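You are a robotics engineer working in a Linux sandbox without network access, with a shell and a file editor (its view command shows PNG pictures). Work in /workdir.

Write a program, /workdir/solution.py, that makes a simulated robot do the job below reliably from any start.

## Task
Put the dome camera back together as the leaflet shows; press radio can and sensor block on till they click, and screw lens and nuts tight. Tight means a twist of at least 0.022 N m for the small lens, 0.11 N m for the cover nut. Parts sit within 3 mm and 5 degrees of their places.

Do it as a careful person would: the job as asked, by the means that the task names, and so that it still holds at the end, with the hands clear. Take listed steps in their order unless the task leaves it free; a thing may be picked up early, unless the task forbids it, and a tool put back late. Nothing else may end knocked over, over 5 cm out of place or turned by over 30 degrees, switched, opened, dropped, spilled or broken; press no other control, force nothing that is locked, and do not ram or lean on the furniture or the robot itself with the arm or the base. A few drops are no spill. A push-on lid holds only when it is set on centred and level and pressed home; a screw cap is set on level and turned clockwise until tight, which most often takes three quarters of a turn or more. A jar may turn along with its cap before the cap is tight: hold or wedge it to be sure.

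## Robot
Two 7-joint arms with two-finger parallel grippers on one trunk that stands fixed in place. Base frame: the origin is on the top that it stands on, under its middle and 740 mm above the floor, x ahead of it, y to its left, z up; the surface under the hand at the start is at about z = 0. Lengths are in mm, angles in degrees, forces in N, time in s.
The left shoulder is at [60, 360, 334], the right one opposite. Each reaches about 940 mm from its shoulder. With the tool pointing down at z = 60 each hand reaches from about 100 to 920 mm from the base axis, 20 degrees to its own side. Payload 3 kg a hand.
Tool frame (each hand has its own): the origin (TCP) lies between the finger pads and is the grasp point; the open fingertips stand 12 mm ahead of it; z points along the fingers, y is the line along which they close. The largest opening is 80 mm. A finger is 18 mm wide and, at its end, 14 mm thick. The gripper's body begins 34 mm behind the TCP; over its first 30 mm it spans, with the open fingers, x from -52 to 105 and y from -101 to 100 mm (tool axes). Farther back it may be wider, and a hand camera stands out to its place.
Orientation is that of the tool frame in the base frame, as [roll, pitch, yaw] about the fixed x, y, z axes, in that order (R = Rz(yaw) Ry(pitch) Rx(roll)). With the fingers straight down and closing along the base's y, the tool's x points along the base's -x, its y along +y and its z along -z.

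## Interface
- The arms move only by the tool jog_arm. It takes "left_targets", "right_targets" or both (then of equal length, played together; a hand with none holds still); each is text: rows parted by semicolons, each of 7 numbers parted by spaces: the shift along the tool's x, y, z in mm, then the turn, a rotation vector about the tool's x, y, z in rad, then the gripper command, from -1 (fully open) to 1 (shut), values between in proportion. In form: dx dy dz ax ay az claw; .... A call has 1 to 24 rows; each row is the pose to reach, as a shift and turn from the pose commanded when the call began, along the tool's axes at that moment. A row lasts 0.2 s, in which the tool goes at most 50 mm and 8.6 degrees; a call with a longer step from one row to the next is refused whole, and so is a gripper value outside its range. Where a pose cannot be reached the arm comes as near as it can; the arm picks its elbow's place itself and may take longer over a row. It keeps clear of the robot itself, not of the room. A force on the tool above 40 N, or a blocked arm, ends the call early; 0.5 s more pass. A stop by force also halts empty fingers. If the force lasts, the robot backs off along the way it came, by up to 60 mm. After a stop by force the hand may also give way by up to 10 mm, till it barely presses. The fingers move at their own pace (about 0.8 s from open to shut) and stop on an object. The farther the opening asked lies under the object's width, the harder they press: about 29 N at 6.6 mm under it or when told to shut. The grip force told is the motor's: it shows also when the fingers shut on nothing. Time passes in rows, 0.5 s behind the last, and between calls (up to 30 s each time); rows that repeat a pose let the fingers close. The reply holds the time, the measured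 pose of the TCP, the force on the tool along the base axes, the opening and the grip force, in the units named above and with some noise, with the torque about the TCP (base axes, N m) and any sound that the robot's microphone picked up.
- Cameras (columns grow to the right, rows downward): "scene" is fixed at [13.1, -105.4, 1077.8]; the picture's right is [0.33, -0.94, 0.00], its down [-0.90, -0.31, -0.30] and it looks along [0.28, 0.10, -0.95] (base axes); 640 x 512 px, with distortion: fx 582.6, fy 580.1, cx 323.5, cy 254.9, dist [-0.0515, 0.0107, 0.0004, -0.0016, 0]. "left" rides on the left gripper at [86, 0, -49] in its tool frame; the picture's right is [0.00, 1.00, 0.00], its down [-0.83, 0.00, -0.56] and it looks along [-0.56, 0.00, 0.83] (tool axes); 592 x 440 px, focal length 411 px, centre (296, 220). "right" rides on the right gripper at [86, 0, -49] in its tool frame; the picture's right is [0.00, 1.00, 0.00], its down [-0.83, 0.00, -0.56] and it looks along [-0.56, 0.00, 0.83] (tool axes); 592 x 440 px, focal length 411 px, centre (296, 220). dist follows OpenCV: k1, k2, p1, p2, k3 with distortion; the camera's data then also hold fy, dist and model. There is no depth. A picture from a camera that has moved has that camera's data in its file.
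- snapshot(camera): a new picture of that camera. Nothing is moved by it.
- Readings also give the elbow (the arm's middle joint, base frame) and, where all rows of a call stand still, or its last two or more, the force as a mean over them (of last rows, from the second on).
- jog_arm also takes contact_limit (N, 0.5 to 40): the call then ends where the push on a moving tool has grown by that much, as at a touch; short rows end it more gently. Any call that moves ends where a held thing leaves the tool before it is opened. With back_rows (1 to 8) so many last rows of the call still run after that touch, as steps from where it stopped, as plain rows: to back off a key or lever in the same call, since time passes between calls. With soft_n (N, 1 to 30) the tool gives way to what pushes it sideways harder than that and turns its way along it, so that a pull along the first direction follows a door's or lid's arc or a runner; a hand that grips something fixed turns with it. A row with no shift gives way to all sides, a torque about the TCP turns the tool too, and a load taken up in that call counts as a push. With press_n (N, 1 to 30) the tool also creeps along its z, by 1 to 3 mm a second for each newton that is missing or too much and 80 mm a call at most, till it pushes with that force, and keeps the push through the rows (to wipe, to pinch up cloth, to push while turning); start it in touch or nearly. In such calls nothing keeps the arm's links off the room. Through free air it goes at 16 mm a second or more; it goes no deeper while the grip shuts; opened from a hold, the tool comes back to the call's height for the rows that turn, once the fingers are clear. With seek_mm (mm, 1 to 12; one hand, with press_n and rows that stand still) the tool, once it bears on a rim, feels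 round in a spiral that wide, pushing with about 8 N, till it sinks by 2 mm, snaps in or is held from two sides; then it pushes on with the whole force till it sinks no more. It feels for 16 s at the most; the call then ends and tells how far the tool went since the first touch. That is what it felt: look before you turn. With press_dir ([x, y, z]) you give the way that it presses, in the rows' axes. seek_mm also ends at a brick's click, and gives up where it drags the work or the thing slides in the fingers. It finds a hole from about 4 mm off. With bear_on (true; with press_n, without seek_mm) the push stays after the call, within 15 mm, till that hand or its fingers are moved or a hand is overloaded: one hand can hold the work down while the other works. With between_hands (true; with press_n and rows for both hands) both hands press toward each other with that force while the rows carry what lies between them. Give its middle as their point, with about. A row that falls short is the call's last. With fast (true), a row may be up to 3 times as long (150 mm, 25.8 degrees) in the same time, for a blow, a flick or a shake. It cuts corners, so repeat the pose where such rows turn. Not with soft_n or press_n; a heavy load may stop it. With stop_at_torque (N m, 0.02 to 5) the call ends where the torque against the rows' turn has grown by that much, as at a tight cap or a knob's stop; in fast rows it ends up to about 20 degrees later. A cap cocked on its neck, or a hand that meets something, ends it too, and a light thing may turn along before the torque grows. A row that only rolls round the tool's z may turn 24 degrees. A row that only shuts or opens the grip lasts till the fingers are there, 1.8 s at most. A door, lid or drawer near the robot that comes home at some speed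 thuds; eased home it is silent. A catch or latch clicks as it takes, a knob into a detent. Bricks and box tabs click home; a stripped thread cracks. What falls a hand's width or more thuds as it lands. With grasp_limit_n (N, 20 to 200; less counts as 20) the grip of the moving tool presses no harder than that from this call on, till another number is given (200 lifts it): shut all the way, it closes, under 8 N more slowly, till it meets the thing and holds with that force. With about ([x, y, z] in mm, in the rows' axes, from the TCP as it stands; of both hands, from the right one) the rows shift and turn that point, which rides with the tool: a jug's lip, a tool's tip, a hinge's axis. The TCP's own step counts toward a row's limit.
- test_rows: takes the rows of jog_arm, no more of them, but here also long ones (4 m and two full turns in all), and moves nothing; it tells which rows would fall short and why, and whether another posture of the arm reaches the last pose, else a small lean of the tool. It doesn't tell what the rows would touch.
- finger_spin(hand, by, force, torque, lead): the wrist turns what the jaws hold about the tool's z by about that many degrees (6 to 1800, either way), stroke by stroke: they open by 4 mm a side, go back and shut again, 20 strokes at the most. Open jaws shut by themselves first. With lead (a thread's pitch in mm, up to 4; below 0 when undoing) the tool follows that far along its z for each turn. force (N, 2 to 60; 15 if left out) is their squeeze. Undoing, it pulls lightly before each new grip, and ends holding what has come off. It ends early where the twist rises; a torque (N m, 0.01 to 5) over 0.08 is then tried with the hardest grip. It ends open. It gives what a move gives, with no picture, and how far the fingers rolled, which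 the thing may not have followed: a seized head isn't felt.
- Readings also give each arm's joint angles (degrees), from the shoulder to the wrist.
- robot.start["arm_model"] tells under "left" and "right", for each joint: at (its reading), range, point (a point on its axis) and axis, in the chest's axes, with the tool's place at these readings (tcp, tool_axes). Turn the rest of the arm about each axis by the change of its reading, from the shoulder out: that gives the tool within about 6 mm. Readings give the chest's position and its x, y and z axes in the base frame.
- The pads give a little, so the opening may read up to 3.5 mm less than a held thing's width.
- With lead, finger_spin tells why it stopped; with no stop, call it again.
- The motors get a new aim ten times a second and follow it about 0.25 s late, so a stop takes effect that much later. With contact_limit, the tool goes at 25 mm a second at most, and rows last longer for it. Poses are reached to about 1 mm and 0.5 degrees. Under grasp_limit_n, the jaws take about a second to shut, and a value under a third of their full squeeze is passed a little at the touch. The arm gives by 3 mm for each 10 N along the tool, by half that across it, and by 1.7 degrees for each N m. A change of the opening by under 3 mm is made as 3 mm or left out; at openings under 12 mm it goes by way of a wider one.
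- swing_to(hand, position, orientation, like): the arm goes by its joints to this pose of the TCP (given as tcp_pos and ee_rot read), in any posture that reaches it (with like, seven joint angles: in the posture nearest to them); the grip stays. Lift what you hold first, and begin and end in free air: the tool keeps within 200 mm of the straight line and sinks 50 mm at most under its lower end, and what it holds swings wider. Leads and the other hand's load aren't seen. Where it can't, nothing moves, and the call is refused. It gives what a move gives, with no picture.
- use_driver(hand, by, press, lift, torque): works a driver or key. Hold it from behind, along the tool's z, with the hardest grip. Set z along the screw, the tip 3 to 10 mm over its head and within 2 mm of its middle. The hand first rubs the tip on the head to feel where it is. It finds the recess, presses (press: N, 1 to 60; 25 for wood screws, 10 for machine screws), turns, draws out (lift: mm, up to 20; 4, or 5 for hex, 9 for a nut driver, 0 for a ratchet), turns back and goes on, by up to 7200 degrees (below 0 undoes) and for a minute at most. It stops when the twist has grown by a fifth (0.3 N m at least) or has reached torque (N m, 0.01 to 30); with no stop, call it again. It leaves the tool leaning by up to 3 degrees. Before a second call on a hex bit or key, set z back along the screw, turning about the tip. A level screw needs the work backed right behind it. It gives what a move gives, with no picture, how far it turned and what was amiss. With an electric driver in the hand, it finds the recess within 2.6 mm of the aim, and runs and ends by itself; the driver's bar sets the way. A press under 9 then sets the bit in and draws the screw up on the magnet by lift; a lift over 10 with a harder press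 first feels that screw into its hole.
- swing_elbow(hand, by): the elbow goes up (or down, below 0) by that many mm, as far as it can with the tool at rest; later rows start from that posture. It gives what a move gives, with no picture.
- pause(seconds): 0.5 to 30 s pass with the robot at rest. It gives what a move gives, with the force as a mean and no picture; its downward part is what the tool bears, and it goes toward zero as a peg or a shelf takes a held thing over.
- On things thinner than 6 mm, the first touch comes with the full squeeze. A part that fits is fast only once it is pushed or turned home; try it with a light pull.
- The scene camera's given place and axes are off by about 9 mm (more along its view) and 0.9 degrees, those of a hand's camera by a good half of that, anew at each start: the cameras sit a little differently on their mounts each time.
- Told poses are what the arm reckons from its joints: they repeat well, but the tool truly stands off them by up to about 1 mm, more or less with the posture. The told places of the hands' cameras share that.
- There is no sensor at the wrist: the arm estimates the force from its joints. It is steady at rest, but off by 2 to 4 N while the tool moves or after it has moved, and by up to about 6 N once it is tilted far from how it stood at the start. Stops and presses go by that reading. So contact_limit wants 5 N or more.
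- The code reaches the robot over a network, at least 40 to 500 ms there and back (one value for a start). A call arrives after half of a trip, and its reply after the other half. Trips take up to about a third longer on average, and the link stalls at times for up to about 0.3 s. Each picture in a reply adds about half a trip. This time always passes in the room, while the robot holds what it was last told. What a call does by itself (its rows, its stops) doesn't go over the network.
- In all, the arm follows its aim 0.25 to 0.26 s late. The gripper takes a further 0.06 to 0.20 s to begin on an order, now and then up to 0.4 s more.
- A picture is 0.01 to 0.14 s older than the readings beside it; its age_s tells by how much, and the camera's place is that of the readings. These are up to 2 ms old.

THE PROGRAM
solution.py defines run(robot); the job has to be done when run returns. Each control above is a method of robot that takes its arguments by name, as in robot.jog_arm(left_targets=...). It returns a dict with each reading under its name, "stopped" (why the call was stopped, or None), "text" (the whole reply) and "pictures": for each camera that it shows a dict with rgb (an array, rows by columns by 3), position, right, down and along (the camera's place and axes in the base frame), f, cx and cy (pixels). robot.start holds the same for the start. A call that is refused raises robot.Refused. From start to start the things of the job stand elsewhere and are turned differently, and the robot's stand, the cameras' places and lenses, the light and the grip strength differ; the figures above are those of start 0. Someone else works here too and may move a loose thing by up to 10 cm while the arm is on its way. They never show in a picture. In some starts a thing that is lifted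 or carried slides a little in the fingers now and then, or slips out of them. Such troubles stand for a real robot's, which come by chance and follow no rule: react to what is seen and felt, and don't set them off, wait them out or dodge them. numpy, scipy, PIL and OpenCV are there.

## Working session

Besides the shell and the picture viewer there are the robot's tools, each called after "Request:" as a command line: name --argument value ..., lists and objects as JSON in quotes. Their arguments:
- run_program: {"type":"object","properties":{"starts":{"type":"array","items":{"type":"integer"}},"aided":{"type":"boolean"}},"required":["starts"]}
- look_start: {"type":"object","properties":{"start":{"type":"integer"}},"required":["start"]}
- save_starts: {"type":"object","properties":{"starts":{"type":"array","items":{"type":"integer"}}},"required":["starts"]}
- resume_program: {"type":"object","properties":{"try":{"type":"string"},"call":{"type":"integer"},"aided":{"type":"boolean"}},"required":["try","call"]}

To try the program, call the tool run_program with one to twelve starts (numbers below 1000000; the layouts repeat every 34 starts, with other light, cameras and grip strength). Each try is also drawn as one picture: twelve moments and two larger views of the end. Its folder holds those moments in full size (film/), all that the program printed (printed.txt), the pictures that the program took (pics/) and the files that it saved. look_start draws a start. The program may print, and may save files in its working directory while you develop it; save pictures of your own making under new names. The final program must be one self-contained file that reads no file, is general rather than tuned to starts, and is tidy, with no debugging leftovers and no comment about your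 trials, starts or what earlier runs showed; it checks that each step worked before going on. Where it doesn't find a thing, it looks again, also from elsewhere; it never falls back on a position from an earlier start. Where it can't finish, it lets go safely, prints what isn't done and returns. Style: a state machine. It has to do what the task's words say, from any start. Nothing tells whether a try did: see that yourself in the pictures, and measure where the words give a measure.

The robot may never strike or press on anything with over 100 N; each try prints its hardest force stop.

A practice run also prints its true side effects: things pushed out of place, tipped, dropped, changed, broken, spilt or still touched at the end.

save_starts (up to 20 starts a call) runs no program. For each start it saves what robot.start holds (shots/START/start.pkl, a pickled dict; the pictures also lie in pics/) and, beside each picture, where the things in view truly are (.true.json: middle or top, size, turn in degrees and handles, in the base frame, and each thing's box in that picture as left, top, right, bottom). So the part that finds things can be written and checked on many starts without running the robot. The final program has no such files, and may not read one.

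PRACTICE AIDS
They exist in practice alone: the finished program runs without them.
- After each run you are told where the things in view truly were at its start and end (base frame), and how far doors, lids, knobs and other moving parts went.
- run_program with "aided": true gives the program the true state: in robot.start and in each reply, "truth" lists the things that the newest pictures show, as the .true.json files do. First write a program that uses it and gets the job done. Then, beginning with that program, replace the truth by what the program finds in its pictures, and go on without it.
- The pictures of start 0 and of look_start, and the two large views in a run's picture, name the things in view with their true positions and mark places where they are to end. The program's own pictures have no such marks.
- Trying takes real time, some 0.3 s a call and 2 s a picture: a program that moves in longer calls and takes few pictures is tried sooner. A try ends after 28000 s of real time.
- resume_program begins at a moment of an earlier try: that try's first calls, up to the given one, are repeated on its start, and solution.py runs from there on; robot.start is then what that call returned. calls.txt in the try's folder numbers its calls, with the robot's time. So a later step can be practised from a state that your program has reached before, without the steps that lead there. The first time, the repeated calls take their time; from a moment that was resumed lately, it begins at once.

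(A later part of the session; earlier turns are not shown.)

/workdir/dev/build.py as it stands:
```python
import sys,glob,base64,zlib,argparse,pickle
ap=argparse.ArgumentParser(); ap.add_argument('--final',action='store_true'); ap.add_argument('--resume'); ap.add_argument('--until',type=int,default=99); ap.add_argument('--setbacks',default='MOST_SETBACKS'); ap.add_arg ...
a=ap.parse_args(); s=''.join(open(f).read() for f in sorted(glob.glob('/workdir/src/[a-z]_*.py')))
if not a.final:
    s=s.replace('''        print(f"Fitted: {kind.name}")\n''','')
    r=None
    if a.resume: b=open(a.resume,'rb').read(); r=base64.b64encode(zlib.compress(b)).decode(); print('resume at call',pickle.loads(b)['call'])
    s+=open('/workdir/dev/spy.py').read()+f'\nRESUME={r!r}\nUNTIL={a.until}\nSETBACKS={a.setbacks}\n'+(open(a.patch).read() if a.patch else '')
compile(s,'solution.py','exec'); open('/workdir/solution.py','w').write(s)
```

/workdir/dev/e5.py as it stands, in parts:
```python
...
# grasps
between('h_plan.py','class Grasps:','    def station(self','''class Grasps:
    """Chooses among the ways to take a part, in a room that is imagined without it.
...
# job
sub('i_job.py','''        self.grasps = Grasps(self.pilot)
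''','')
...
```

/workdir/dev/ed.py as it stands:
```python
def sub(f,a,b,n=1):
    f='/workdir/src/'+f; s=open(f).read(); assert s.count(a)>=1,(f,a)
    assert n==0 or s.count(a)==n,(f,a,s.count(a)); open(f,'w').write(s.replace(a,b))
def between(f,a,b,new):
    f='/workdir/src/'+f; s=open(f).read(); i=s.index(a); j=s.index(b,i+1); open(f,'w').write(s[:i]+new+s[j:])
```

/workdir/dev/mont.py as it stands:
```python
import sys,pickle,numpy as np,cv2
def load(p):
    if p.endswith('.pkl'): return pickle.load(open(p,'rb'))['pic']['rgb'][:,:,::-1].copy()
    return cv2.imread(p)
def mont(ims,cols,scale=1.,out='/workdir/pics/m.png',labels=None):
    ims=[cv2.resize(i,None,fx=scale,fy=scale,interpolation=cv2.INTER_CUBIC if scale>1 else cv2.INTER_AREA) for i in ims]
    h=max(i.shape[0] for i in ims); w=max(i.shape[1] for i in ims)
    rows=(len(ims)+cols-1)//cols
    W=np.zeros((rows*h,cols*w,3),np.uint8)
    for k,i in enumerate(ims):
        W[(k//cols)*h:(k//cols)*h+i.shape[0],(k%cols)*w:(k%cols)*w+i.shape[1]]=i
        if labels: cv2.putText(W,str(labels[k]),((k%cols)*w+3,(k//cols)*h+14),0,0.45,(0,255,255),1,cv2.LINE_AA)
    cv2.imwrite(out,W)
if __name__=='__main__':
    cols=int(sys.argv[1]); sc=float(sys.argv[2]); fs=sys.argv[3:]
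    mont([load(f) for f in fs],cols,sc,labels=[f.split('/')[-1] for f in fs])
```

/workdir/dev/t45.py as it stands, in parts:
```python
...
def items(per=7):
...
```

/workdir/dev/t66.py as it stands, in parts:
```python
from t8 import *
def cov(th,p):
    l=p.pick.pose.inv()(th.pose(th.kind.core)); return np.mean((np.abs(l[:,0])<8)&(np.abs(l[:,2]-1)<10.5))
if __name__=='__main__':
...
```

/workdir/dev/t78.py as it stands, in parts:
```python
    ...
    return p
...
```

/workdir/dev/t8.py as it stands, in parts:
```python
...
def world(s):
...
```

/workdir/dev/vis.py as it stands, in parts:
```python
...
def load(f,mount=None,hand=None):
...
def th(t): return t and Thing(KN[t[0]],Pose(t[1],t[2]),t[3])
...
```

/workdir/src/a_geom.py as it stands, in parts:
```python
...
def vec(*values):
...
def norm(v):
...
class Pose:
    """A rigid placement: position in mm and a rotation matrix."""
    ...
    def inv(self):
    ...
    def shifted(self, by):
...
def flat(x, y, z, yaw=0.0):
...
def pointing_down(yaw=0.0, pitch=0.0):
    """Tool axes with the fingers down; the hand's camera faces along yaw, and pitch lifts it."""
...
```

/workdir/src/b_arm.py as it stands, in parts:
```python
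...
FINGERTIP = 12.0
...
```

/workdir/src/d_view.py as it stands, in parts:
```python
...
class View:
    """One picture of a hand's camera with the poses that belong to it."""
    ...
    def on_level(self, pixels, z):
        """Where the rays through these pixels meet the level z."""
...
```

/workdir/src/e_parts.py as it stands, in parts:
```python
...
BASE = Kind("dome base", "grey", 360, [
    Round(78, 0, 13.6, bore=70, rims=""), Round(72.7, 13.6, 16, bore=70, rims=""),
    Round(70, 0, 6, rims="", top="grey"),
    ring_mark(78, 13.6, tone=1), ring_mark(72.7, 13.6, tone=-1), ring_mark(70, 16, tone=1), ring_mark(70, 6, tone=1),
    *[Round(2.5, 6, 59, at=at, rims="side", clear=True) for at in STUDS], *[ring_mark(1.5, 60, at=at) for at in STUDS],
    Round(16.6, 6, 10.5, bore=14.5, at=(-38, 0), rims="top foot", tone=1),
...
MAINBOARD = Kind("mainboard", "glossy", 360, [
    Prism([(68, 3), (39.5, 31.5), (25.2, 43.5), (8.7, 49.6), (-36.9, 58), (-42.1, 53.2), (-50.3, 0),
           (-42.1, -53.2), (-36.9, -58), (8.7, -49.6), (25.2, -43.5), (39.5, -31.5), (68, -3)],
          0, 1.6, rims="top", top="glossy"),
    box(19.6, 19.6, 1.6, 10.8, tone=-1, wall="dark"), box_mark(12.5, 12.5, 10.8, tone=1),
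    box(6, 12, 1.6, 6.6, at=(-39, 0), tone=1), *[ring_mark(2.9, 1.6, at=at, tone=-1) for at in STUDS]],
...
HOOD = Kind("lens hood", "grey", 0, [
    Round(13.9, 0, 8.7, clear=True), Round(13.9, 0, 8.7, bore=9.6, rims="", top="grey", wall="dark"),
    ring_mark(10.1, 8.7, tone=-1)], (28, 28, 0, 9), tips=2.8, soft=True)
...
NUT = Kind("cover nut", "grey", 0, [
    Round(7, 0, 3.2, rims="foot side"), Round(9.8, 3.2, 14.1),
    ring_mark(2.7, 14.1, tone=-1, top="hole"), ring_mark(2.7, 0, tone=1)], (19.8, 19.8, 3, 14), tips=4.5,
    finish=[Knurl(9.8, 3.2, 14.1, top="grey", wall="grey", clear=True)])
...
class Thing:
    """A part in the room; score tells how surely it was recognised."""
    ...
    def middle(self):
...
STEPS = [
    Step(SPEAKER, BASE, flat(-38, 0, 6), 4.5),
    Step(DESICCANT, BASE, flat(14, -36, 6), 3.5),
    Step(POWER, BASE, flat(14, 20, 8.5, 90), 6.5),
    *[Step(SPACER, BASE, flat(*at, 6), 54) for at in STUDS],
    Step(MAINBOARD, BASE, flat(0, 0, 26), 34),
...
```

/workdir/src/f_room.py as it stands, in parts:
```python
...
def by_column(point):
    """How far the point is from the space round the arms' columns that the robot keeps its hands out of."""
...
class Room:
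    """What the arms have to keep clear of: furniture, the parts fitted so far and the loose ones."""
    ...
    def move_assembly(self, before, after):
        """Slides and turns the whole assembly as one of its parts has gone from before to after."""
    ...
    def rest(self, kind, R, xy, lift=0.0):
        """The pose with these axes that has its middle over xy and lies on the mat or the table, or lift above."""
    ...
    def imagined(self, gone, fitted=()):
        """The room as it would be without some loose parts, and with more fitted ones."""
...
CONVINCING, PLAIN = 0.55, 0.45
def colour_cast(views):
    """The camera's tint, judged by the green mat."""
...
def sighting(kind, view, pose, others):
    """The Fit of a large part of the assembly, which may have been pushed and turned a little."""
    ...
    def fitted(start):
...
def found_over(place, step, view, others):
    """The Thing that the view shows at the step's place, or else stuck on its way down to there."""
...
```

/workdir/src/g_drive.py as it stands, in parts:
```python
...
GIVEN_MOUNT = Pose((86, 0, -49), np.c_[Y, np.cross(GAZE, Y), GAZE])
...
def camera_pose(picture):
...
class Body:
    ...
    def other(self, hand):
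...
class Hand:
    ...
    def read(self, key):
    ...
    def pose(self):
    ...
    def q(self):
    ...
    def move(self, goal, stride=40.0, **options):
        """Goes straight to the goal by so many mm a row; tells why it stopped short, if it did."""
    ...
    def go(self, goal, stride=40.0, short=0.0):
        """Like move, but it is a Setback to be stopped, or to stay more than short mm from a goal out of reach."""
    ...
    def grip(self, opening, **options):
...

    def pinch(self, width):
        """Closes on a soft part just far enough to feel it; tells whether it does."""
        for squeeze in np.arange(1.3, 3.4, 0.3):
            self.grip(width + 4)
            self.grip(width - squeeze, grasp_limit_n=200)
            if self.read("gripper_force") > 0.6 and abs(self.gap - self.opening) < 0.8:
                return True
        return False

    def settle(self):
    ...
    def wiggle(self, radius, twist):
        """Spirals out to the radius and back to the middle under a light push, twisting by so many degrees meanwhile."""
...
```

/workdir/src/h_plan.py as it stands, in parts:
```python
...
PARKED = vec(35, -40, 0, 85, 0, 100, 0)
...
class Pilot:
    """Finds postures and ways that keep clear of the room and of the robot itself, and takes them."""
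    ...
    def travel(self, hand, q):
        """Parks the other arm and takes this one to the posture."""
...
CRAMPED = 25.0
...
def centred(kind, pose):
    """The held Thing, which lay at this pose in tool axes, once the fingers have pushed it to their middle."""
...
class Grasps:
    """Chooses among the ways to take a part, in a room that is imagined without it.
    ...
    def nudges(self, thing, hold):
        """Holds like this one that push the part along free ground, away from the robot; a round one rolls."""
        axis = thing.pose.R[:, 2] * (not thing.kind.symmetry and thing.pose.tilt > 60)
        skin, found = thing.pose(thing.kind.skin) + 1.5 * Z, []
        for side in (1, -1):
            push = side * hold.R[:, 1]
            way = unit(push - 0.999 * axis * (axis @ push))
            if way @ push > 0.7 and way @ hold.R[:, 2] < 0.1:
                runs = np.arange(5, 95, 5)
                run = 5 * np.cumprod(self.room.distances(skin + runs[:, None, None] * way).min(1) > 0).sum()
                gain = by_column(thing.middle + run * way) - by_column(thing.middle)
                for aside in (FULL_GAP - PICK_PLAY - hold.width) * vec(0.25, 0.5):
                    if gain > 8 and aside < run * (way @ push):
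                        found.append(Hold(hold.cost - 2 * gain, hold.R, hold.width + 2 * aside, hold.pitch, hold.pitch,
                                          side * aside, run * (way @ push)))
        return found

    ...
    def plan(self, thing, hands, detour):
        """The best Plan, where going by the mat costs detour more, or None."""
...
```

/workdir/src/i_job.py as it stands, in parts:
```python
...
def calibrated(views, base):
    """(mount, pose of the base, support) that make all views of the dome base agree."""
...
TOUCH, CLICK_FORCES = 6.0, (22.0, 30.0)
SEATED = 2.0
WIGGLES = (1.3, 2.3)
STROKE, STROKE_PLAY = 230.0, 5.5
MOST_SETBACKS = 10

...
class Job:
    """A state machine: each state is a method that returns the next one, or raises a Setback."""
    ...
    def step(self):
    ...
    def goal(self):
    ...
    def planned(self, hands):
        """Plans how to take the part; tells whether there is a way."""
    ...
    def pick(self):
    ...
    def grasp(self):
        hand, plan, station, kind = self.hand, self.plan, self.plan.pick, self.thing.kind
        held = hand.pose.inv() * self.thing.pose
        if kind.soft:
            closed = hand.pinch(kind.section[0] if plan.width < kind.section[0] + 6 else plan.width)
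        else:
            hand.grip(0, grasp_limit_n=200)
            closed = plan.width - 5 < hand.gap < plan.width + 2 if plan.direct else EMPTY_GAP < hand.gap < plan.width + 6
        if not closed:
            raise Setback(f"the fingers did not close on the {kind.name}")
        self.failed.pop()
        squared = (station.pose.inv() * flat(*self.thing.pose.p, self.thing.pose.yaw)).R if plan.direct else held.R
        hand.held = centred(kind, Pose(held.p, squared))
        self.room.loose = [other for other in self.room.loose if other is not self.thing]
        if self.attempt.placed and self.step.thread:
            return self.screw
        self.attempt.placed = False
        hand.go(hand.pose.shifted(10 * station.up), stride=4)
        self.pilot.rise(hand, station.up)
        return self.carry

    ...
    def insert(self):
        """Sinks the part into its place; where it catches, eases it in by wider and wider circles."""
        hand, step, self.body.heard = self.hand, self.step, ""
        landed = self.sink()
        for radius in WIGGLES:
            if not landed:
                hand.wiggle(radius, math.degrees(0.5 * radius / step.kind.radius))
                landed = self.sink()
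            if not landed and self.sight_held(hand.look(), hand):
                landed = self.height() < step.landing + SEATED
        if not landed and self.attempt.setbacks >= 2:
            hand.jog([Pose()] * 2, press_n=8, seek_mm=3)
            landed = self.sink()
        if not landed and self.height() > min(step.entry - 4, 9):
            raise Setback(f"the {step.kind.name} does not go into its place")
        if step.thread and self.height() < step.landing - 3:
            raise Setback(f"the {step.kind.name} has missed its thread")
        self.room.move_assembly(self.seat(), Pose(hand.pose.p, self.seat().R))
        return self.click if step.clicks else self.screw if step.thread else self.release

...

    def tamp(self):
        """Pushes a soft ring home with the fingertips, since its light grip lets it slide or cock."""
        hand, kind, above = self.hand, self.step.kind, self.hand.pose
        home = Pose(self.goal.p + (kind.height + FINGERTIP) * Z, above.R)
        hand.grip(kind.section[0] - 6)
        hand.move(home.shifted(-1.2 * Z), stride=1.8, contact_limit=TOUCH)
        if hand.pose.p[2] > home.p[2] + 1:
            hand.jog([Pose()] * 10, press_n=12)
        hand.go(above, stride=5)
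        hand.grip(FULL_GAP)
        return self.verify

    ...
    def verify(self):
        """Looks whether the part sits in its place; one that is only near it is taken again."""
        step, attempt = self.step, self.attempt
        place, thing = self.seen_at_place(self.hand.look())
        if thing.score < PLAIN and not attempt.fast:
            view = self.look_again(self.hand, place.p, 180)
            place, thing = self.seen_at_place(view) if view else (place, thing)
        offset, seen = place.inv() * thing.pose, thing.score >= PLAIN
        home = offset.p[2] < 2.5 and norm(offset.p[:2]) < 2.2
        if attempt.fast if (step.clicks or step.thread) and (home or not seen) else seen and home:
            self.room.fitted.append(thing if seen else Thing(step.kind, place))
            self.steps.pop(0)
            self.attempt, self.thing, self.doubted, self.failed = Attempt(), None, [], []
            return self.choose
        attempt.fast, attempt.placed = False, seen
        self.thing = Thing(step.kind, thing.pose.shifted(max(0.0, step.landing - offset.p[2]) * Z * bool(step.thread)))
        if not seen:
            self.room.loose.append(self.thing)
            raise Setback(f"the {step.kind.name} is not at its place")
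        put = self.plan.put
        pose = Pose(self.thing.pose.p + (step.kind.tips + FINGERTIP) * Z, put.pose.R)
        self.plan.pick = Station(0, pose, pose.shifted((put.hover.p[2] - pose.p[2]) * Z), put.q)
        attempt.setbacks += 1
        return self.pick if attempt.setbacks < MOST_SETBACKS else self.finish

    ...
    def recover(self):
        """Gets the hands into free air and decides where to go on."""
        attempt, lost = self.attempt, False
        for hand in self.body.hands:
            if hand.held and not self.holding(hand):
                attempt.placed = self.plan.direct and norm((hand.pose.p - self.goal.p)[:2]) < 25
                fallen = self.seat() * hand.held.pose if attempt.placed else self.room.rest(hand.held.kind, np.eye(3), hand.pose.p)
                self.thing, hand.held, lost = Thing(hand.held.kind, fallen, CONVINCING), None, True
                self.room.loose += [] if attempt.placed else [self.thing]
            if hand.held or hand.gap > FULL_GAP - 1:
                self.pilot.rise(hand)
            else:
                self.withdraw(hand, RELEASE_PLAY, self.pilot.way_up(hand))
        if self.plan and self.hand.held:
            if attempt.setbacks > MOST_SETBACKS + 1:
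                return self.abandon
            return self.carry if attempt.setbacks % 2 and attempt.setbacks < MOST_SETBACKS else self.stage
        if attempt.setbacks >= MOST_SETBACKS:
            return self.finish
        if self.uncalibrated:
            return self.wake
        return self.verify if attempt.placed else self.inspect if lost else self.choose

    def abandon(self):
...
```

View /workdir/pics/m.png

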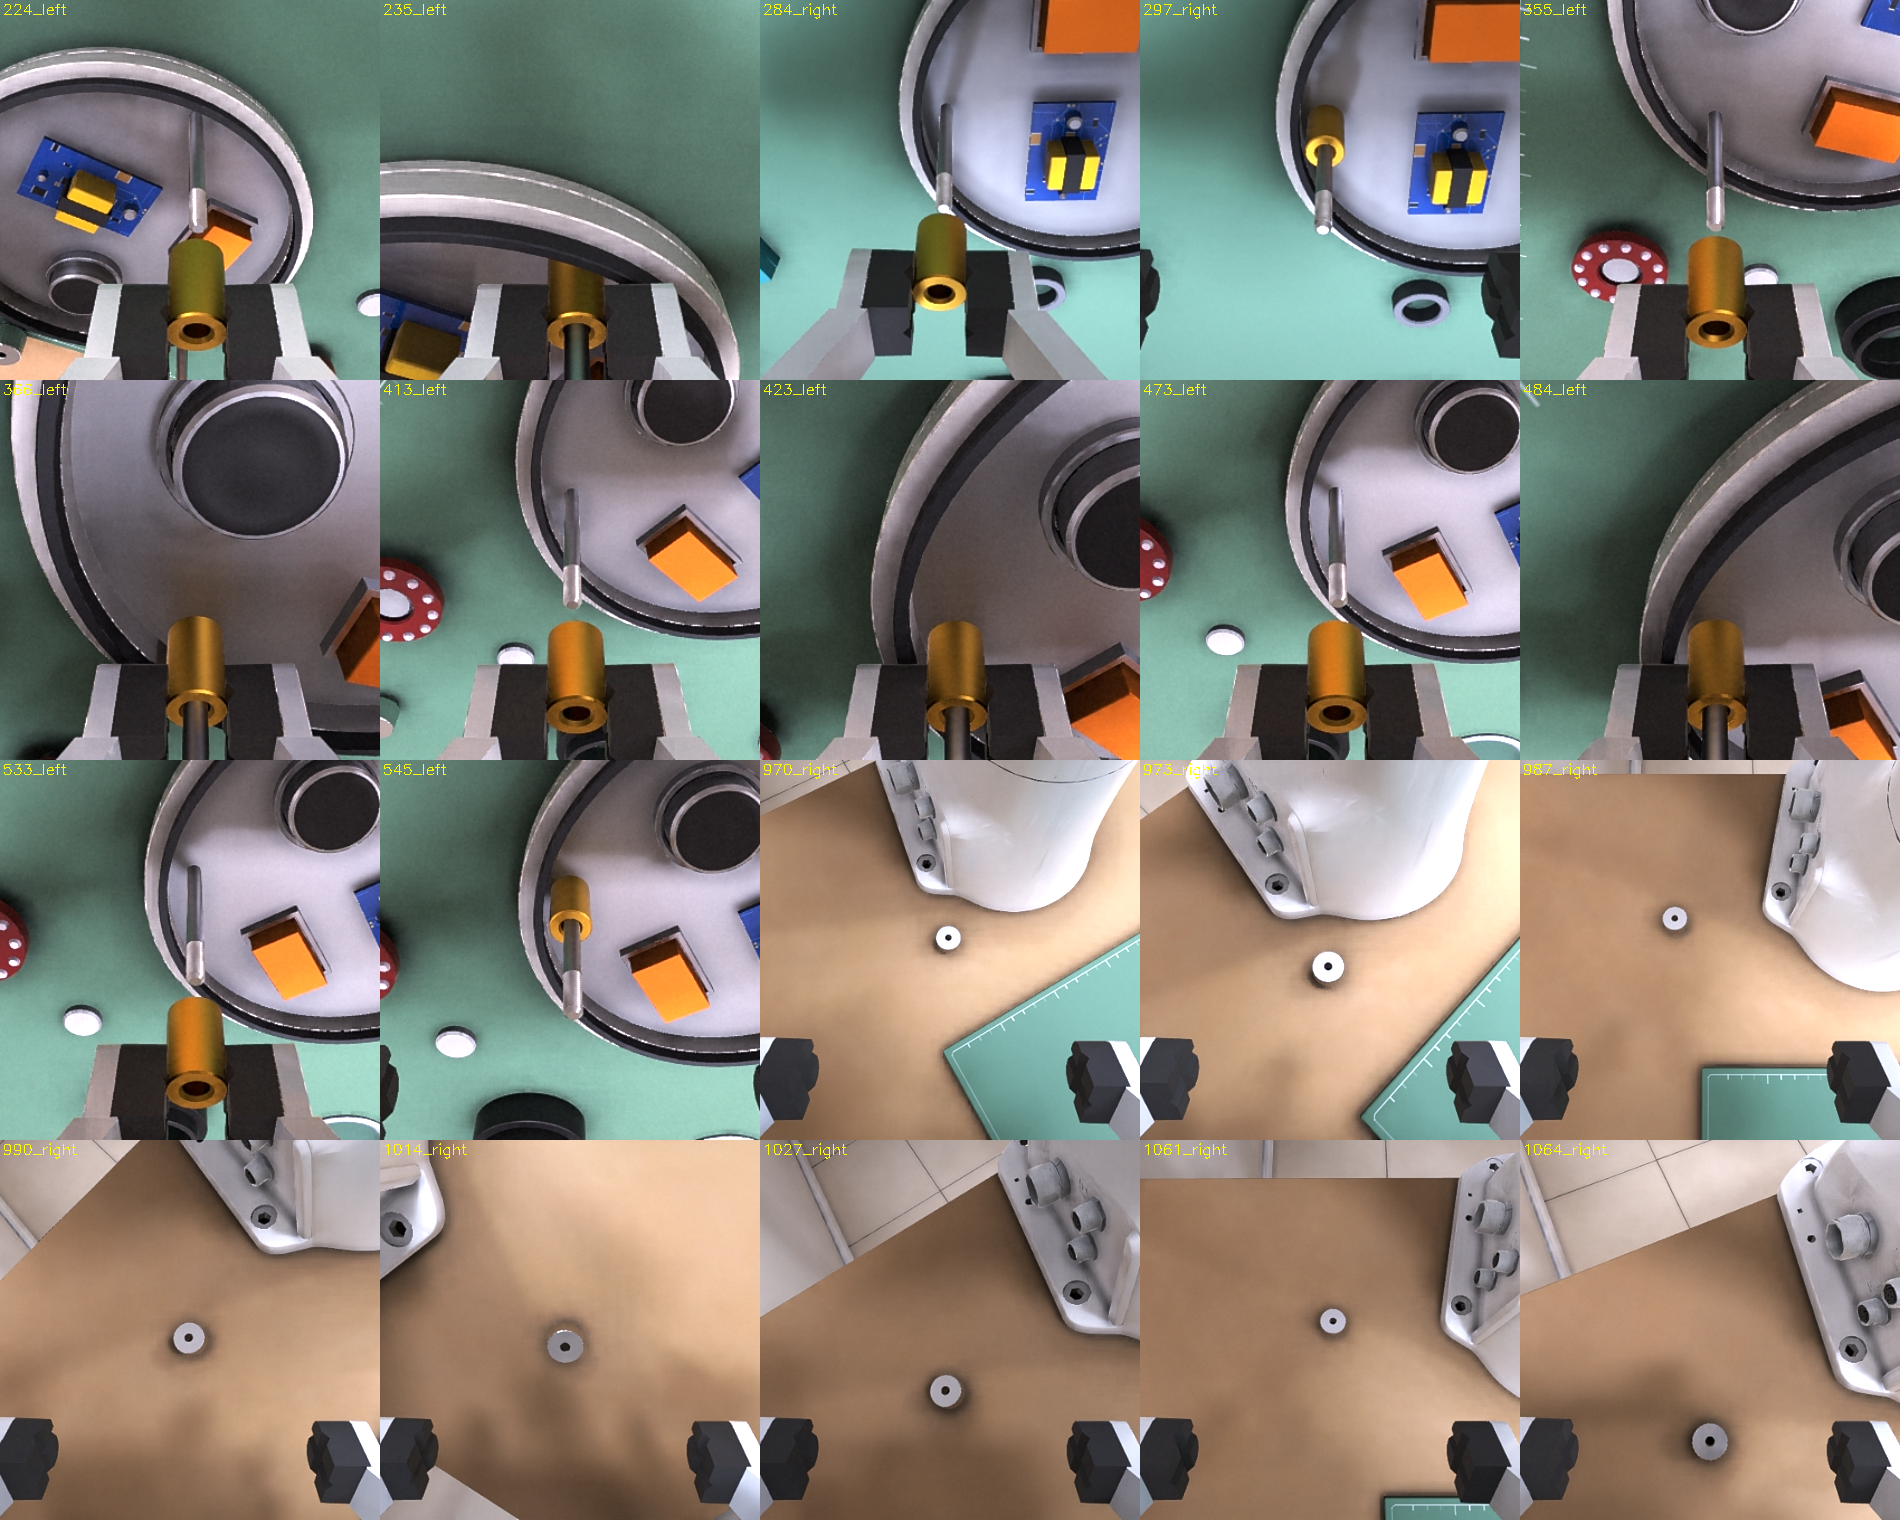

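```bash
cd /workdir/dev; cat > t80.py <<'EOF'
from vis import *
import json
def pic(run,n):
    f=glob.glob(f'/workdir/runs/{run}/pics/%03d_*.png'%n)[0]; j=json.load(open(f[:-3]+'json')); j['rgb']=cv2.imread(f)[:,:,::-1].copy(); j['hand']=f.split('_')[-1][:-4]
    for k in ('position','right','down','along'): j[k]=np.array(j[k])
    return j
def view(run,n,mount=GIVEN_MOUNT,cast=np.zeros(2),gap=80):
    j=pic(run,n); return View(j,camera_pose(j)*GIVEN_MOUNT.inv(),mount,gap,cast)
if __name__=='__main__':
  for n,(u,v) in {970:(188,178),973:(187,207),987:(155,158),990:(189,198),1014:(185,207),1027:(185,251),1061:(193,181),1064:(190,302)}.items():
    V=view('043_start1000',n); p=V.on_level(vec(76+u*440/380,v*440/380),14); print(n,p.round(),round(by_column(p)),'tool',V.tool.p.round(),V.tool.R[:,2],V.tool.R[:,1])
EOF
python3 t80.py; sed -n 1010,1052p ../runs/043_start1000/calls.txt | tr '\n' ';'; cat ../runs/043_start1000/pics/1014_right.json | head -c 600
cat > t81.py <<'EOF'
from t80 import *
run='043_start1005'
vs=[view(run,n) for n in (11,14,18,22,26,30)]; cast=colour_cast(vs)
for v in vs: v.cast=cast
mount,base,sup=calibrated(vs,Pose((300,-55,8))); print(mount.p,base.p,base.yaw,sup)
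pickle.dump((mount.p,mount.R,cast,base.p,base.yaw),open('/tmp/cal1005.pkl','wb'))
room=Room(); room.board=Pose(base.p); room.fitted=[Thing(BASE,flat(*base.p[:2],8,base.yaw))]
for st in STEPS[:11]:
    host=[t for t in room.fitted if t.kind is st.host][0]; room.fitted.append(Thing(st.kind,host.pose*st.place))
st=STEPS[11]; mb=[t for t in room.fitted if t.kind is MAINBOARD][0]
for n in (681,684,716,719):
    v=view(run,n,mount,cast); fit=sighting(MAINBOARD,v,mb.pose,[t.body for t in room.fitted if t is not mb]); room.move_assembly(mb.pose,fit.pose)
    place=mb.pose*st.place; th=found_over(place,st,v,[t.body for t in room.fitted]); print(n,round(fit.support,2),(place.inv()*th.pose).p,th.score)
EOF
python3 t81.py; grep -h -A3 "^VERIFY \[lens hood" ../runs/03[259]*/log.txt | grep -c PIC;  for f in ../runs/03[259]*/log.txt; do awk '/^VERIFY \[lens hood/{v=1} /^(CHOOSE|PICK)/{v=0} v&&/found/{print substr($0,1,60), FILENAME}' $f; done
```

```text
970 [ 109. -458.   14.] 6 tool [ 192. -504.  182.] [-0.64  0.37 -0.67] [ 0.5   0.87 -0.  ]
973 [ 109. -456.   14.] 4 tool [ 162. -506.  118.] [-0.57  0.57 -0.59] [ 0.7   0.71 -0.  ]
987 [  67. -531.   14.] 68 tool [ 178. -503.  182.] [-0.74 -0.   -0.67] [-0.  1. -0.]
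990 [  68. -527.   14.] 64 tool [ 133. -549.  122.] [-0.65  0.35 -0.67] [ 0.65  0.72 -0.24]
1014 [  66. -536.   14.] 73 tool [  71. -534.  110.] [ 0.13  0.12 -0.98] [ 0.7  -0.71  0.  ]
1027 [  54. -542.   14.] 78 tool [ 110. -537.  122.] [-0.78  0.24 -0.57] [ 0.45  0.86 -0.24]
1061 [  55. -546.   14.] 82 tool [ 146. -548.  173.] [-0.74 -0.   -0.67] [ 0.  1. -0.]
1064 [  53. -541.   14.] 78 tool [  63. -546.  115.] [-0.7   0.31 -0.64] [0.41 0.91 0.  ]
1010 2193.7 s jog_arm;1011 2195.3 s swing_to;1012 2196.9 s swing_to;1013 2198.3 s pause;1014 2198.8 s snapshot;1015 2202.6 s jog_arm;1016 2204.6 s swing_to;1017 2206.4 s swing_to;1018 2208.0 s pause;1019 2208.4 s snapshot;1020 2213.9 s jog_arm;1021 2217.2 s swing_to;1022 2220.1 s swing_to;1023 2221.5 s pause;1024 2221.9 s snapshot;1025 2224.6 s jog_arm;1026 2226.5 s jog_arm;1027 2228.2 s jog_arm;1028 2229.9 s jog_arm;1029 2231.4 s pause;1030 2232.9 s jog_arm;1031 2234.5 s jog_arm;1032 2236.2 s jog_arm;1033 2238.1 s swing_to;1034 2239.4 s jog_arm;1035 2241.0 s pause;1036 2241.5 s snapshot;1037 2243.3 s jog_arm;1038 2244.4 s jog_arm;1039 2245.6 s jog_arm;1040 2246.8 s jog_arm;1041 2248.7 s jog_arm;1042 2254.1 s jog_arm;1043 2255.9 s jog_arm;1044 2257.2 s jog_arm;1045 2258.9 s jog_arm;1046 2264.2 s jog_arm;1047 2271.3 s jog_arm;1048 2277.9 s jog_arm;1049 2284.7 s jog_arm;1050 2291.0 s jog_arm;1051 2297.8 s jog_arm;1052 2304.2 s jog_arm;{"position": [124.3, -480.4, 173.2], "right": [0.7049, -0.7093, 0.0049], "down": [-0.6489, -0.6422, 0.408], "along": [-0.2863, -0.2908, -0.913], "f": 411.4, "cx": 296.0, "cy": 220.0, "age_s": 0.077}[ 91.32  -3.02 -53.45] [299.11 -55.93   8.94] -0.21862089481771207 0.7680421471595764
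681 0.73 [ 0.18 -0.13  8.  ] 0.30986690095492775
684 0.86 [-0.05  0.19 10.  ] 0.18984015498842513
716 0.62 [-0.06 -0.12  8.  ] 0.2996686739580972
719 0.84 [0.08 0.57 6.  ] 0.44378651039940975
24
   found [-0.2   0.12  0.  ] y-0.0 t0.0 0.93 [([300.0, -155. ../runs/032_start35/log.txt
   found [-0.36 -0.5  -0.  ] y0.0 t0.0 0.99 [([301.0, 45.0,  ../runs/032_start37/log.txt
   found [ 0.2   0.57 -0.  ] y-0.0 t0.0 0.96 [([301.0, -55.0 ../runs/032_start41/log.txt
   found [-0.32  0.07  0.  ] y-0.0 t0.0 0.89 [([300.0, 45.0, ../runs/032_start42/log.txt
   found [-0.48  0.19 -0.  ] y0.0 t0.0 0.92 [([299.0, 45.0,  ../runs/032_start44/log.txt
   found [0.07 0.81 0.  ] y-0.0 t0.0 0.86 [([301.0, -55.0, 6 ../runs/032_start47/log.txt
   found [ 0.14 -0.03  0.01] y-0.0 t0.0 0.38 [([301.0, -55.0 ../runs/032_start53/log.txt
   found [-0.41 -0.17  6.  ] y-0.0 t0.0 0.64 [([301.0, -55.0 ../runs/032_start53/log.txt
   found [0.16 0.66 0.  ] y-0.0 t0.0 0.92 [([250.0, -5.0, 63 ../runs/035_start46/log.txt
   found [-0.67  0.41 -0.  ] y0.0 t0.0 0.89 [([300.0, -105.0 ../runs/035_start48/log.txt
   found [-0.08 -0.08 -0.  ] y0.0 t0.0 0.89 [([300.0, -56.0, ../runs/035_start49/log.txt
   found [-0.19  0.14 -0.  ] y0.0 t0.0 0.89 [([300.0, -55.0, ../runs/035_start50/log.txt
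   found [0.34 0.2  0.  ] y-0.0 t0.0 0.91 [([301.0, -56.0, 6 ../runs/035_start54/log.txt
   found [-0.69 -0.19 -0.  ] y0.0 t0.0 0.94 [([300.0, 45.0,  ../runs/035_start55/log.txt
   found [-0.08 -0.47  0.01] y-0.0 t0.0 0.95 [([301.0, -5.0, ../runs/035_start86/log.txt
   found [ 0.49  0.37 -0.  ] y0.0 t0.0 0.91 [([301.0, -55.0, ../runs/035_start87/log.txt
   found [-0.18  0.48 -0.  ] y-0.0 t0.0 1.04 [([301.0, -54.0 ../runs/039_start121/log.txt
   found [ 0.48 -0.12  4.  ] y-0.0 t0.0 0.41 [([304.0, -55.0 ../runs/039_start56/log.txt
   found [ 0.67 -0.56  4.  ] y-0.0 t0.0 0.81 [([304.0, -55.0 ../runs/039_start56/log.txt
   found [-0.14  0.29 -0.  ] y-0.0 t0.0 0.83 [([303.0, -55.0 ../runs/039_start56/log.txt
   found [ 0.12  0.34 -0.  ] y0.0 t0.0 0.97 [([301.0, -156.0 ../runs/039_start59/log.txt
   found [-0.31 -0.27  0.  ] y-0.0 t0.0 0.89 [([301.0, -55.0 ../runs/039_start61/log.txt
   found [ 0.04  0.25 -0.  ] y0.0 t0.0 0.89 [([300.0, -6.0,  ../runs/039_start63/log.txt
   found [0.09 0.04 0.  ] y-0.0 t0.0 1.0 [([251.0, -106.0, 6 ../runs/039_start64/log.txt
   found [ 0.16 -0.22  0.  ] y-0.0 t0.0 0.91 [([300.0, -156. ../runs/039_start66/log.txt
   found [0.13 0.6  0.  ] y-0.0 t0.0 0.9 [([301.0, 45.0, 63. ../runs/039_start67/log.txt
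```

```bash
cd /workdir/dev; cat > /tmp/e.py <<'EOF'
from ed import *
sub('g_drive.py','''    def pinch(self, width):
        """Closes on a soft part just far enough to feel it; tells whether it does."""
        for squeeze in np.arange(1.3, 3.4, 0.3):
            self.grip(width + 4)
            self.grip(width - squeeze, grasp_limit_n=200)
            if self.read("gripper_force") > 0.6 and abs(self.gap - self.opening) < 0.8:
                return True
        return False
''','''    def pinch(self, width, force):
        """Closes on a soft part just far enough to feel it with that force; tells whether it is felt at all."""
        for squeeze in np.arange(1.3, 3.4, 0.3):
            self.grip(width + 4)
            self.grip(width - squeeze, grasp_limit_n=200)
            self.settle()
            if self.read("gripper_force") > force:
                break
        return self.pinching
''')
sub('i_job.py','''            closed = hand.pinch(kind.section[0] if plan.width < kind.section[0] + 6 else plan.width)
''','''            closed = hand.pinch(kind.section[0] if plan.width < kind.section[0] + 6 else plan.width,
                                0.55 + 0.4 * min(self.attempt.setbacks, 2))
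''')
sub('i_job.py','''                hand.wiggle(radius, math.degrees(0.5 * radius / step.kind.radius))
''','''                hand.wiggle(radius, min(7.5, math.degrees(0.5 * radius / step.kind.radius)))
''')
sub('i_job.py','''    def tamp(self):
''','''    def level(self):
        """Presses a soft ring that has dropped on the assembly level with shut fingers, so that it can slide down."""
        hand = self.hand
        self.pilot.travel(hand, self.plan.put.q)
        top = Pose(self.goal.p + (self.step.entry + FINGERTIP) * Z, hand.pose.R)
        hand.go(top.shifted(20 * Z), stride=10)
        hand.grip(0)
        hand.move(top, stride=1.8, contact_limit=TOUCH)
        hand.go(top.shifted(20 * Z), stride=5)
        return self.tamp

    def tamp(self):
''')
sub('i_job.py','''        home = offset.p[2] < 2.5 and norm(offset.p[:2]) < 2.2
''','''        home = offset.p[2] < 2.5 and norm(offset.p[:2]) < 2.2 and (thing.score >= UNCOCKED or not step.kind.soft)
''')
sub('i_job.py','''        if thing.score < PLAIN and not attempt.fast:
''','''        if thing.score < (UNCOCKED if step.kind.soft else PLAIN) and not attempt.fast:
''')
sub('i_job.py','''        return self.verify if attempt.placed else self.inspect if lost else self.choose
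''','''        if attempt.placed:
            return self.level if lost and self.step.kind.soft else self.verify
        return self.inspect if lost else self.choose
''')
sub('i_job.py','''SEATED = 2.0
''','''SEATED = 2.0
# A ring that hangs cocked over its place looks less like a seated one than this.
UNCOCKED = 0.65
''')
sub('h_plan.py','''                gain = by_column(thing.middle + run * way) - by_column(thing.middle)
''','''                gain = by_column(thing.middle + run * way) - by_column(thing.middle)
                run = min([run, *(mm for mm in runs if by_column(thing.middle + mm * way) > CRAMPED + 15)])
''')
EOF
PYTHONPATH=. python3 /tmp/e.py; grep -n "^NUDGE" -B9 ../runs/041_start{121,86}/log.txt | grep PIC; ls ../runs/042_start64/v025.pkl; (timeout 100 python3 t78.py 042_start64/v025 042_start30/v022 &  timeout 100 python3 t78.py 041_start121/v022 041_start86/v022; wait)
```

```text
../runs/041_start121/log.txt-99-  PIC v022
../runs/041_start121/log.txt-102-PICK [loudspeaker] real 242
../runs/041_start86/log.txt-96-  PIC v022
../runs/041_start86/log.txt-99-PICK [loudspeaker] real 232
../runs/042_start64/v025.pkl
042_start64/v025 [ 124. -447.   10.] 4 ('right', 1214, 70, 29, 312, array([ 114., -471.,   24.]), array([-0.62,  0.52, -0.59]), array([0.64, 0.77, 0.  ]), array([-8., -9.,  0.]), np.float64(0.04), np.float64(0.24)) 8
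041_start121/v022 [ 170. -342.   10.] 8 ('left', 843, 70, 27, 358, array([ 180., -317.,   18.]), array([-0.54,  0.  , -0.84]), array([-0., -1.,  0.]), array([ 0., 48.,  0.]), np.float64(0.32), np.float64(0.38)) 10
042_start64/v025 [ 101. -474.   10.] 18 ('right', 587, 46, 29, 145, array([  97., -488.,   17.]), array([-0.62,  0.52, -0.59]), array([0.64, 0.77, 0.  ]), array([-4., -5.,  0.]), np.float64(0.7), np.float64(0.5)) 7
041_start121/v022 [ 170. -269.   10.] 39 ('left', 563, 20, 0, 119, array([ 171., -269.,   20.]), array([-0.77,  0.01, -0.64]), array([0.01, 1.  , 0.  ]), array([269., 271.,   8.]), np.float64(0.64), np.float64(0.44)) 9
042_start64/v025 [  89. -488.   10.] 27 ('right', 723, 22, 0, 148, array([  91., -490.,   16.]), array([-0.62,  0.52, -0.59]), array([0.64, 0.77, 0.  ]), array([300., 491.,   8.]), np.float64(0.94), np.float64(0.56)) 9
041_start86/v022 [167. 325.   6.] 9 ('right', 1423, 70, 41, 259, array([179., 308.,  21.]), array([-0.77, -0.13, -0.63]), array([-0.17,  0.98,  0.  ]), array([  2., -12.,   0.]), np.float64(0.08), np.float64(0.09)) 7
041_start86/v022 [172. 295.   6.] 26 ('right', 379, 30, 0, 225, array([178., 294.,  20.]), array([-0.5 ,  0.06, -0.87]), array([-0.12, -0.99,  0.  ]), array([ 280., -251.,    8.]), np.float64(0.2), np.float64(0.16)) 2
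042_start30/v022 [ 121. -446.   10.] 2 ('right', 1451, 70, 29, 233, array([ 115., -473.,   24.]), array([-0.62,  0.52, -0.59]), array([0.64, 0.77, 0.  ]), array([-4., -5.,  0.]), np.float64(0.0), np.float64(0.11)) 7
042_start30/v022 [ 102. -469.   10.] 13 ('right', 663, 70, 30, 176, array([  97., -494.,   17.]), array([-0.67,  0.39, -0.63]), array([0.5 , 0.87, 0.  ]), array([0., 0., 0.]), np.float64(0.44), np.float64(0.49)) 6
042_start30/v022 [  90. -489.   10.] 29 ('right', 713, 22, 0, 140, array([  91., -492.,   16.]), array([-0.62,  0.52, -0.59]), array([0.64, 0.77, 0.  ]), array([297., 505.,   8.]), np.float64(0.92), np.float64(0.53)) 8
```

```bash
cd /workdir/dev; cat > /tmp/e.py <<'EOF'
from ed import *
sub('h_plan.py','''                run = min([run, *(mm for mm in runs if by_column(thing.middle + mm * way) > CRAMPED + 15)])
''','''                if not axis.any():
                    run = min([run, *(mm for mm in runs if by_column(thing.middle + mm * way) > CRAMPED + 18)])
''')
EOF
PYTHONPATH=. python3 /tmp/e.py
cat > t82.py <<'EOF'
from t66 import *
body,room=world(14)
def show(th,room,tag):
    t0=time.time(); p=Grasps(Pilot(body,room),room.imagined([th]),None,[]).plan(th,body.hands,180)
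    print(tag,th.middle.round(),round(by_column(th.middle)),p and (p.hand.name,round(p.cost),round(p.width),round(p.cage),round(p.pick.cost),p.pick.pose.p.round(),p.pick.pose.R[:,2],p.pick.pose.R[:,1],p.pick.q.round(),(p.put.pose.p-p.pick.pose.p).round(),round(cov(th,p),2)),round(time.time()-t0),flush=True)
    return p
room.loose=[]
th=Thing(NUT,room.rest(NUT,np.eye(3),vec(109,-457,0)))
for k in range(4):
    p=show(th,room,'14')
    if not p or not p.cage: break
    th=Thing(th.kind,p.put.pose*centred(th.kind,p.pick.pose.inv()*th.pose).pose)
for xy in ((80,-505),(67,-530)): show(Thing(NUT,room.rest(NUT,np.eye(3),vec(*xy,0))),room,'x')
EOF
(timeout 100 python3 t82.py &  timeout 100 python3 t78.py 041_start86/v022 042_start64/v025; wait); grep -v "^  #" ../runs/035_start48/log.txt | tail -32 | cut -c1-200
```

```text
041_start86/v022 [167. 325.   6.] 9 ('right', 1423, 70, 41, 259, array([179., 308.,  21.]), array([-0.77, -0.13, -0.63]), array([-0.17,  0.98,  0.  ]), array([  2., -12.,   0.]), np.float64(0.08), np.float64(0.09)) 8
041_start86/v022 [172. 295.   6.] 26 ('right', 379, 30, 0, 225, array([178., 294.,  20.]), array([-0.5 ,  0.06, -0.87]), array([-0.12, -0.99,  0.  ]), array([ 280., -251.,    8.]), np.float64(0.2), np.float64(0.16)) 3
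14 [ 109. -457.    7.] 5 ('right', 661, 70, 27, 176, array([ 103., -483.,   16.]), array([-0.7 ,  0.4 , -0.59]), array([0.5 , 0.87, 0.  ]), array([-32.,  11., -11., 152., -10.,  71.,  -6.]), array([-15., -26.,   0.]), np.float64(0.56)) 12
042_start64/v025 [ 124. -447.   10.] 4 ('right', 1148, 70, 29, 312, array([ 114., -471.,   24.]), array([-0.62,  0.52, -0.59]), array([0.64, 0.77, 0.  ]), array([-19., -23.,   0.]), np.float64(0.04), np.float64(0.24)) 7
14 [  81. -505.    7.] 43 ('right', 317, 20, 0, 161, array([  84., -506.,   16.]), array([-0.7 ,  0.4 , -0.59]), array([0.5 , 0.87, 0.  ]), array([ -5.,   4., -47., 165., -18.,  64.,  -8.]), array([354., 508.,   8.]), np.float64(0.8)) 7
042_start64/v025 [  89. -488.   10.] 28 ('right', 723, 22, 0, 148, array([  91., -490.,   16.]), array([-0.62,  0.52, -0.59]), array([0.64, 0.77, 0.  ]), array([300., 491.,   8.]), np.float64(0.94), np.float64(0.56)) 7
x [  80. -505.    7.] 43 ('right', 322, 20, 0, 167, array([  83., -507.,   16.]), array([-0.7 ,  0.4 , -0.59]), array([0.5 , 0.87, 0.  ]), array([ -3.,   4., -50., 165., -18.,  64.,  -9.]), array([356., 508.,   8.]), np.float64(0.8)) 7
x [  67. -530.    7.] 67 ('right', 265, 20, 0, 131, array([  71., -532.,   16.]), array([-0.66,  0.38, -0.64]), array([0.5 , 0.87, 0.  ]), array([-57.,   1.,  -3., 165., -26.,  62.,  -8.]), array([367., 535.,   8.]), np.float64(0.84)) 9
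CHOOSE [cover nut] real 2871
INSPECT [cover nut] real 2871
  PIC v100
  identify cover nut 1 [ 286.53 -319.62    9.  ] y-6.0 t13.9 1.31
   via [67. 45.  2. 79.  8. 59. -7.] from [62. 52.  5. 71. 18. 68. 57.] to [ 71.  43.   0.  88.  -0.  49. -59.]
  PIC v101
  identify cover nut 2 [ 283.79 -319.06    7.99] y-0.0 t0.0 0.83
  recognised True cover nut [ 283.79 -319.06    7.99] y-0.0 t0.0 0.83
  plan ('left', True, 48, 19.8, 35, array([ 283.79, -319.06,   24.49]), array([ 0.,  0., -1.]), 6, array([ 265.56, -155.08,   72.65]), array([ 0.,  0., -1.]))
APPROACH [cover nut] real 2889
  PIC v102
  recognised True cover nut [ 283.87 -318.45    7.99] y-0.0 t0.0 0.73
  plan ('left', True, 56, 19.8, 42, array([ 283.87, -318.45,   24.49]), array([ 0.,  0., -1.]), 6, array([ 265.56, -155.08,   72.65]), array([ 0.,  0., -1.]))
PICK [cover nut] real 2895
CARRY [cover nut] real 2913
ALIGN [cover nut] real 2915
  PIC v103
   held True d [-0.01 -0.05  0.01] sup 0.73 n92
   sight dome cover d [-0.18  0.21] -0.4 sup 0.71 n455 at [ 299.72 -104.41   21.95] y0.3 t0.0
INSERT [cover nut] real 2923
   sink True height 5.0 miss [-0.21 -0.28]
SCREW [cover nut] real 2932
TIGHTEN [cover nut] real 3361
     TEXT fingers rolled: 42.0 | strokes: 2 | stopped: the twist at the wrist rose to the torque asked for
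     TEXT fingers rolled: 2.0 | strokes: 2 | stopped: the twist at the wrist rose to the torque asked for
RELEASE [cover nut] real 3550
VERIFY [cover nut] real 3556
  PIC v104
   sight dome cover d [-0.27  0.25] 0.0 sup 0.77 n395 at [ 299.25 -104.44   21.95] y0.3 t0.0
   found [-0.61 -0.02 -0.  ] y0.0 t0.0 0.52 [([265.0, -154.0, 63.0], 110.0, 0, [56.0, 70.0])]
CHOOSE [] real 3559
FINISH [] real 3559
```

```bash
cd /workdir/dev; grep -v "^  #" ../runs/041_start86/log.txt | sed -n '/^ONCE/,$p' | grep -E "plan|recognised" | cut -c1-220; python3 build.py --final; cat > t83.py <<'EOF'
from t66 import *
body,room=world(19)
class R:
    start=body.robot.start; Refused=KeyError
J=Job(R); J.body=body; J.room=room; J.pilot=Pilot(body,room); J.uncalibrated=[]
for st in STEPS[:11]:
    host=[t for t in room.fitted if t.kind is st.host][0]; room.fitted.append(Thing(st.kind,host.pose*st.place))
room.loose=[t for t in room.loose if t.kind is HOOD]
J.steps=STEPS[11:]; J.thing=room.loose[0]; print(J.planned(body.hands), J.plan.direct)
h=J.hand
def setpose(P,q):
    body.reading[f'{h.name}_tcp_pos']=list(P.p); body.reading[f'{h.name}_ee_rot']=list(Rotation.from_matrix(P.R).as_euler('xyz',degrees=True)); body.reading[f'{h.name}_joint angles']=list(q)
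setpose(J.plan.put.hover,J.plan.put.q); body.reading[f'{body.other(h).name}_joint angles']=list(PARKED)
def jog(steps,openings=None,**o):
    setpose(h.pose*steps[-1],h.q)
    if openings: body.reading[f'{h.name}_finger_gap']=openings[-1]
    print('  jog',h.pose.p.round(1),h.gap,o)
h.jog=jog; h.settle=lambda:None
print(h.pinch(28,0.55))
h.held=Thing(HOOD,Pose((0,0,14.8),pointing_down().T)); body.reading[f'{h.name}_finger_gap']=3
s=J.recover
for k in range(3): print(s.__name__); s=s()
print(s.__name__)
EOF
python3 t83.py | tail -32; cd ..; python3 -c "import solution"; rm -rf __pycache__; cp -r src src_old12
```

```text
  recognised True desiccant block [166.72 324.5   -0.  ] y83.3 t0.0 1.21
  plan ('right', False, 1394, np.float64(70.0), 242, array([179.16, 308.25,  21.36]), array([-0.77, -0.13, -0.63]), 121, array([181.25, 296.43,  21.36]), array([-0.77, -0.13, -0.63]))
  recognised True desiccant block [166.84 324.56  -0.  ] y83.4 t0.0 1.14
  plan ('right', False, 1391, np.float64(70.0), 239, array([179.29, 308.3 ,  21.36]), array([-0.77, -0.13, -0.63]), 120, array([181.38, 296.48,  21.36]), array([-0.77, -0.13, -0.63]))
  recognised True desiccant block [165.28 300.19  -0.  ] y81.2 t0.0 1.16
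  plan ('right', False, 1107, np.float64(70.0), 136, array([181.38, 281.27,  16.34]), array([-0.41,  0.  , -0.91]), 113, array([181.38, 269.27,  16.34]), array([-0.41,  0.  , -0.91]))
  recognised True desiccant block [166.15 299.91  -0.02] y81.2 t0.0 1.2
  plan ('right', False, 903, np.float64(30.0), 565, array([174.06, 298.68,  19.84]), array([-0.49,  0.08, -0.87]), 73, array([456.97,  43.69,  27.86]), array([ 0.43, -0.25, -0.87]))
True True
  jog [300.  -55.   99.2] 32.0 {}
  jog [300.  -55.   99.2] 26.7 {'grasp_limit_n': 200}
  jog [300.  -55.   99.2] 32.0 {}
  jog [300.  -55.   99.2] 26.4 {'grasp_limit_n': 200}
  jog [300.  -55.   99.2] 32.0 {}
  jog [300.  -55.   99.2] 26.1 {'grasp_limit_n': 200}
  jog [300.  -55.   99.2] 32.0 {}
  jog [300.  -55.   99.2] 25.8 {'grasp_limit_n': 200}
  jog [300.  -55.   99.2] 32.0 {}
  jog [300.  -55.   99.2] 25.5 {'grasp_limit_n': 200}
  jog [300.  -55.   99.2] 32.0 {}
  jog [300.  -55.   99.2] 25.2 {'grasp_limit_n': 200}
  jog [300.  -55.   99.2] 32.0 {}
  jog [300.  -55.   99.2] 24.9 {'grasp_limit_n': 200}
False
recover
  jog [300.  -55.   99.2] 10.0 {}
  jog [300.  -55.  111.2] 10.0 {}
  jog [300.  -55.  111.2] 80.0 {}
level
  jog [300.  -55.  103.1] 80.0 {}
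  jog [300.  -55.  103.1] 0.0 {}
  jog [300.  -55.   83.1] 0.0 {'contact_limit': 6.0}
  jog [300.  -55.  103.1] 0.0 {}
tamp
  jog [300.  -55.  103.1] 22.0 {}
  jog [300.  -55.   78.6] 22.0 {'contact_limit': 6.0}
  jog [300.  -55.  103.1] 22.0 {}
  jog [300.  -55.  103.1] 80.0 {}
verify
```

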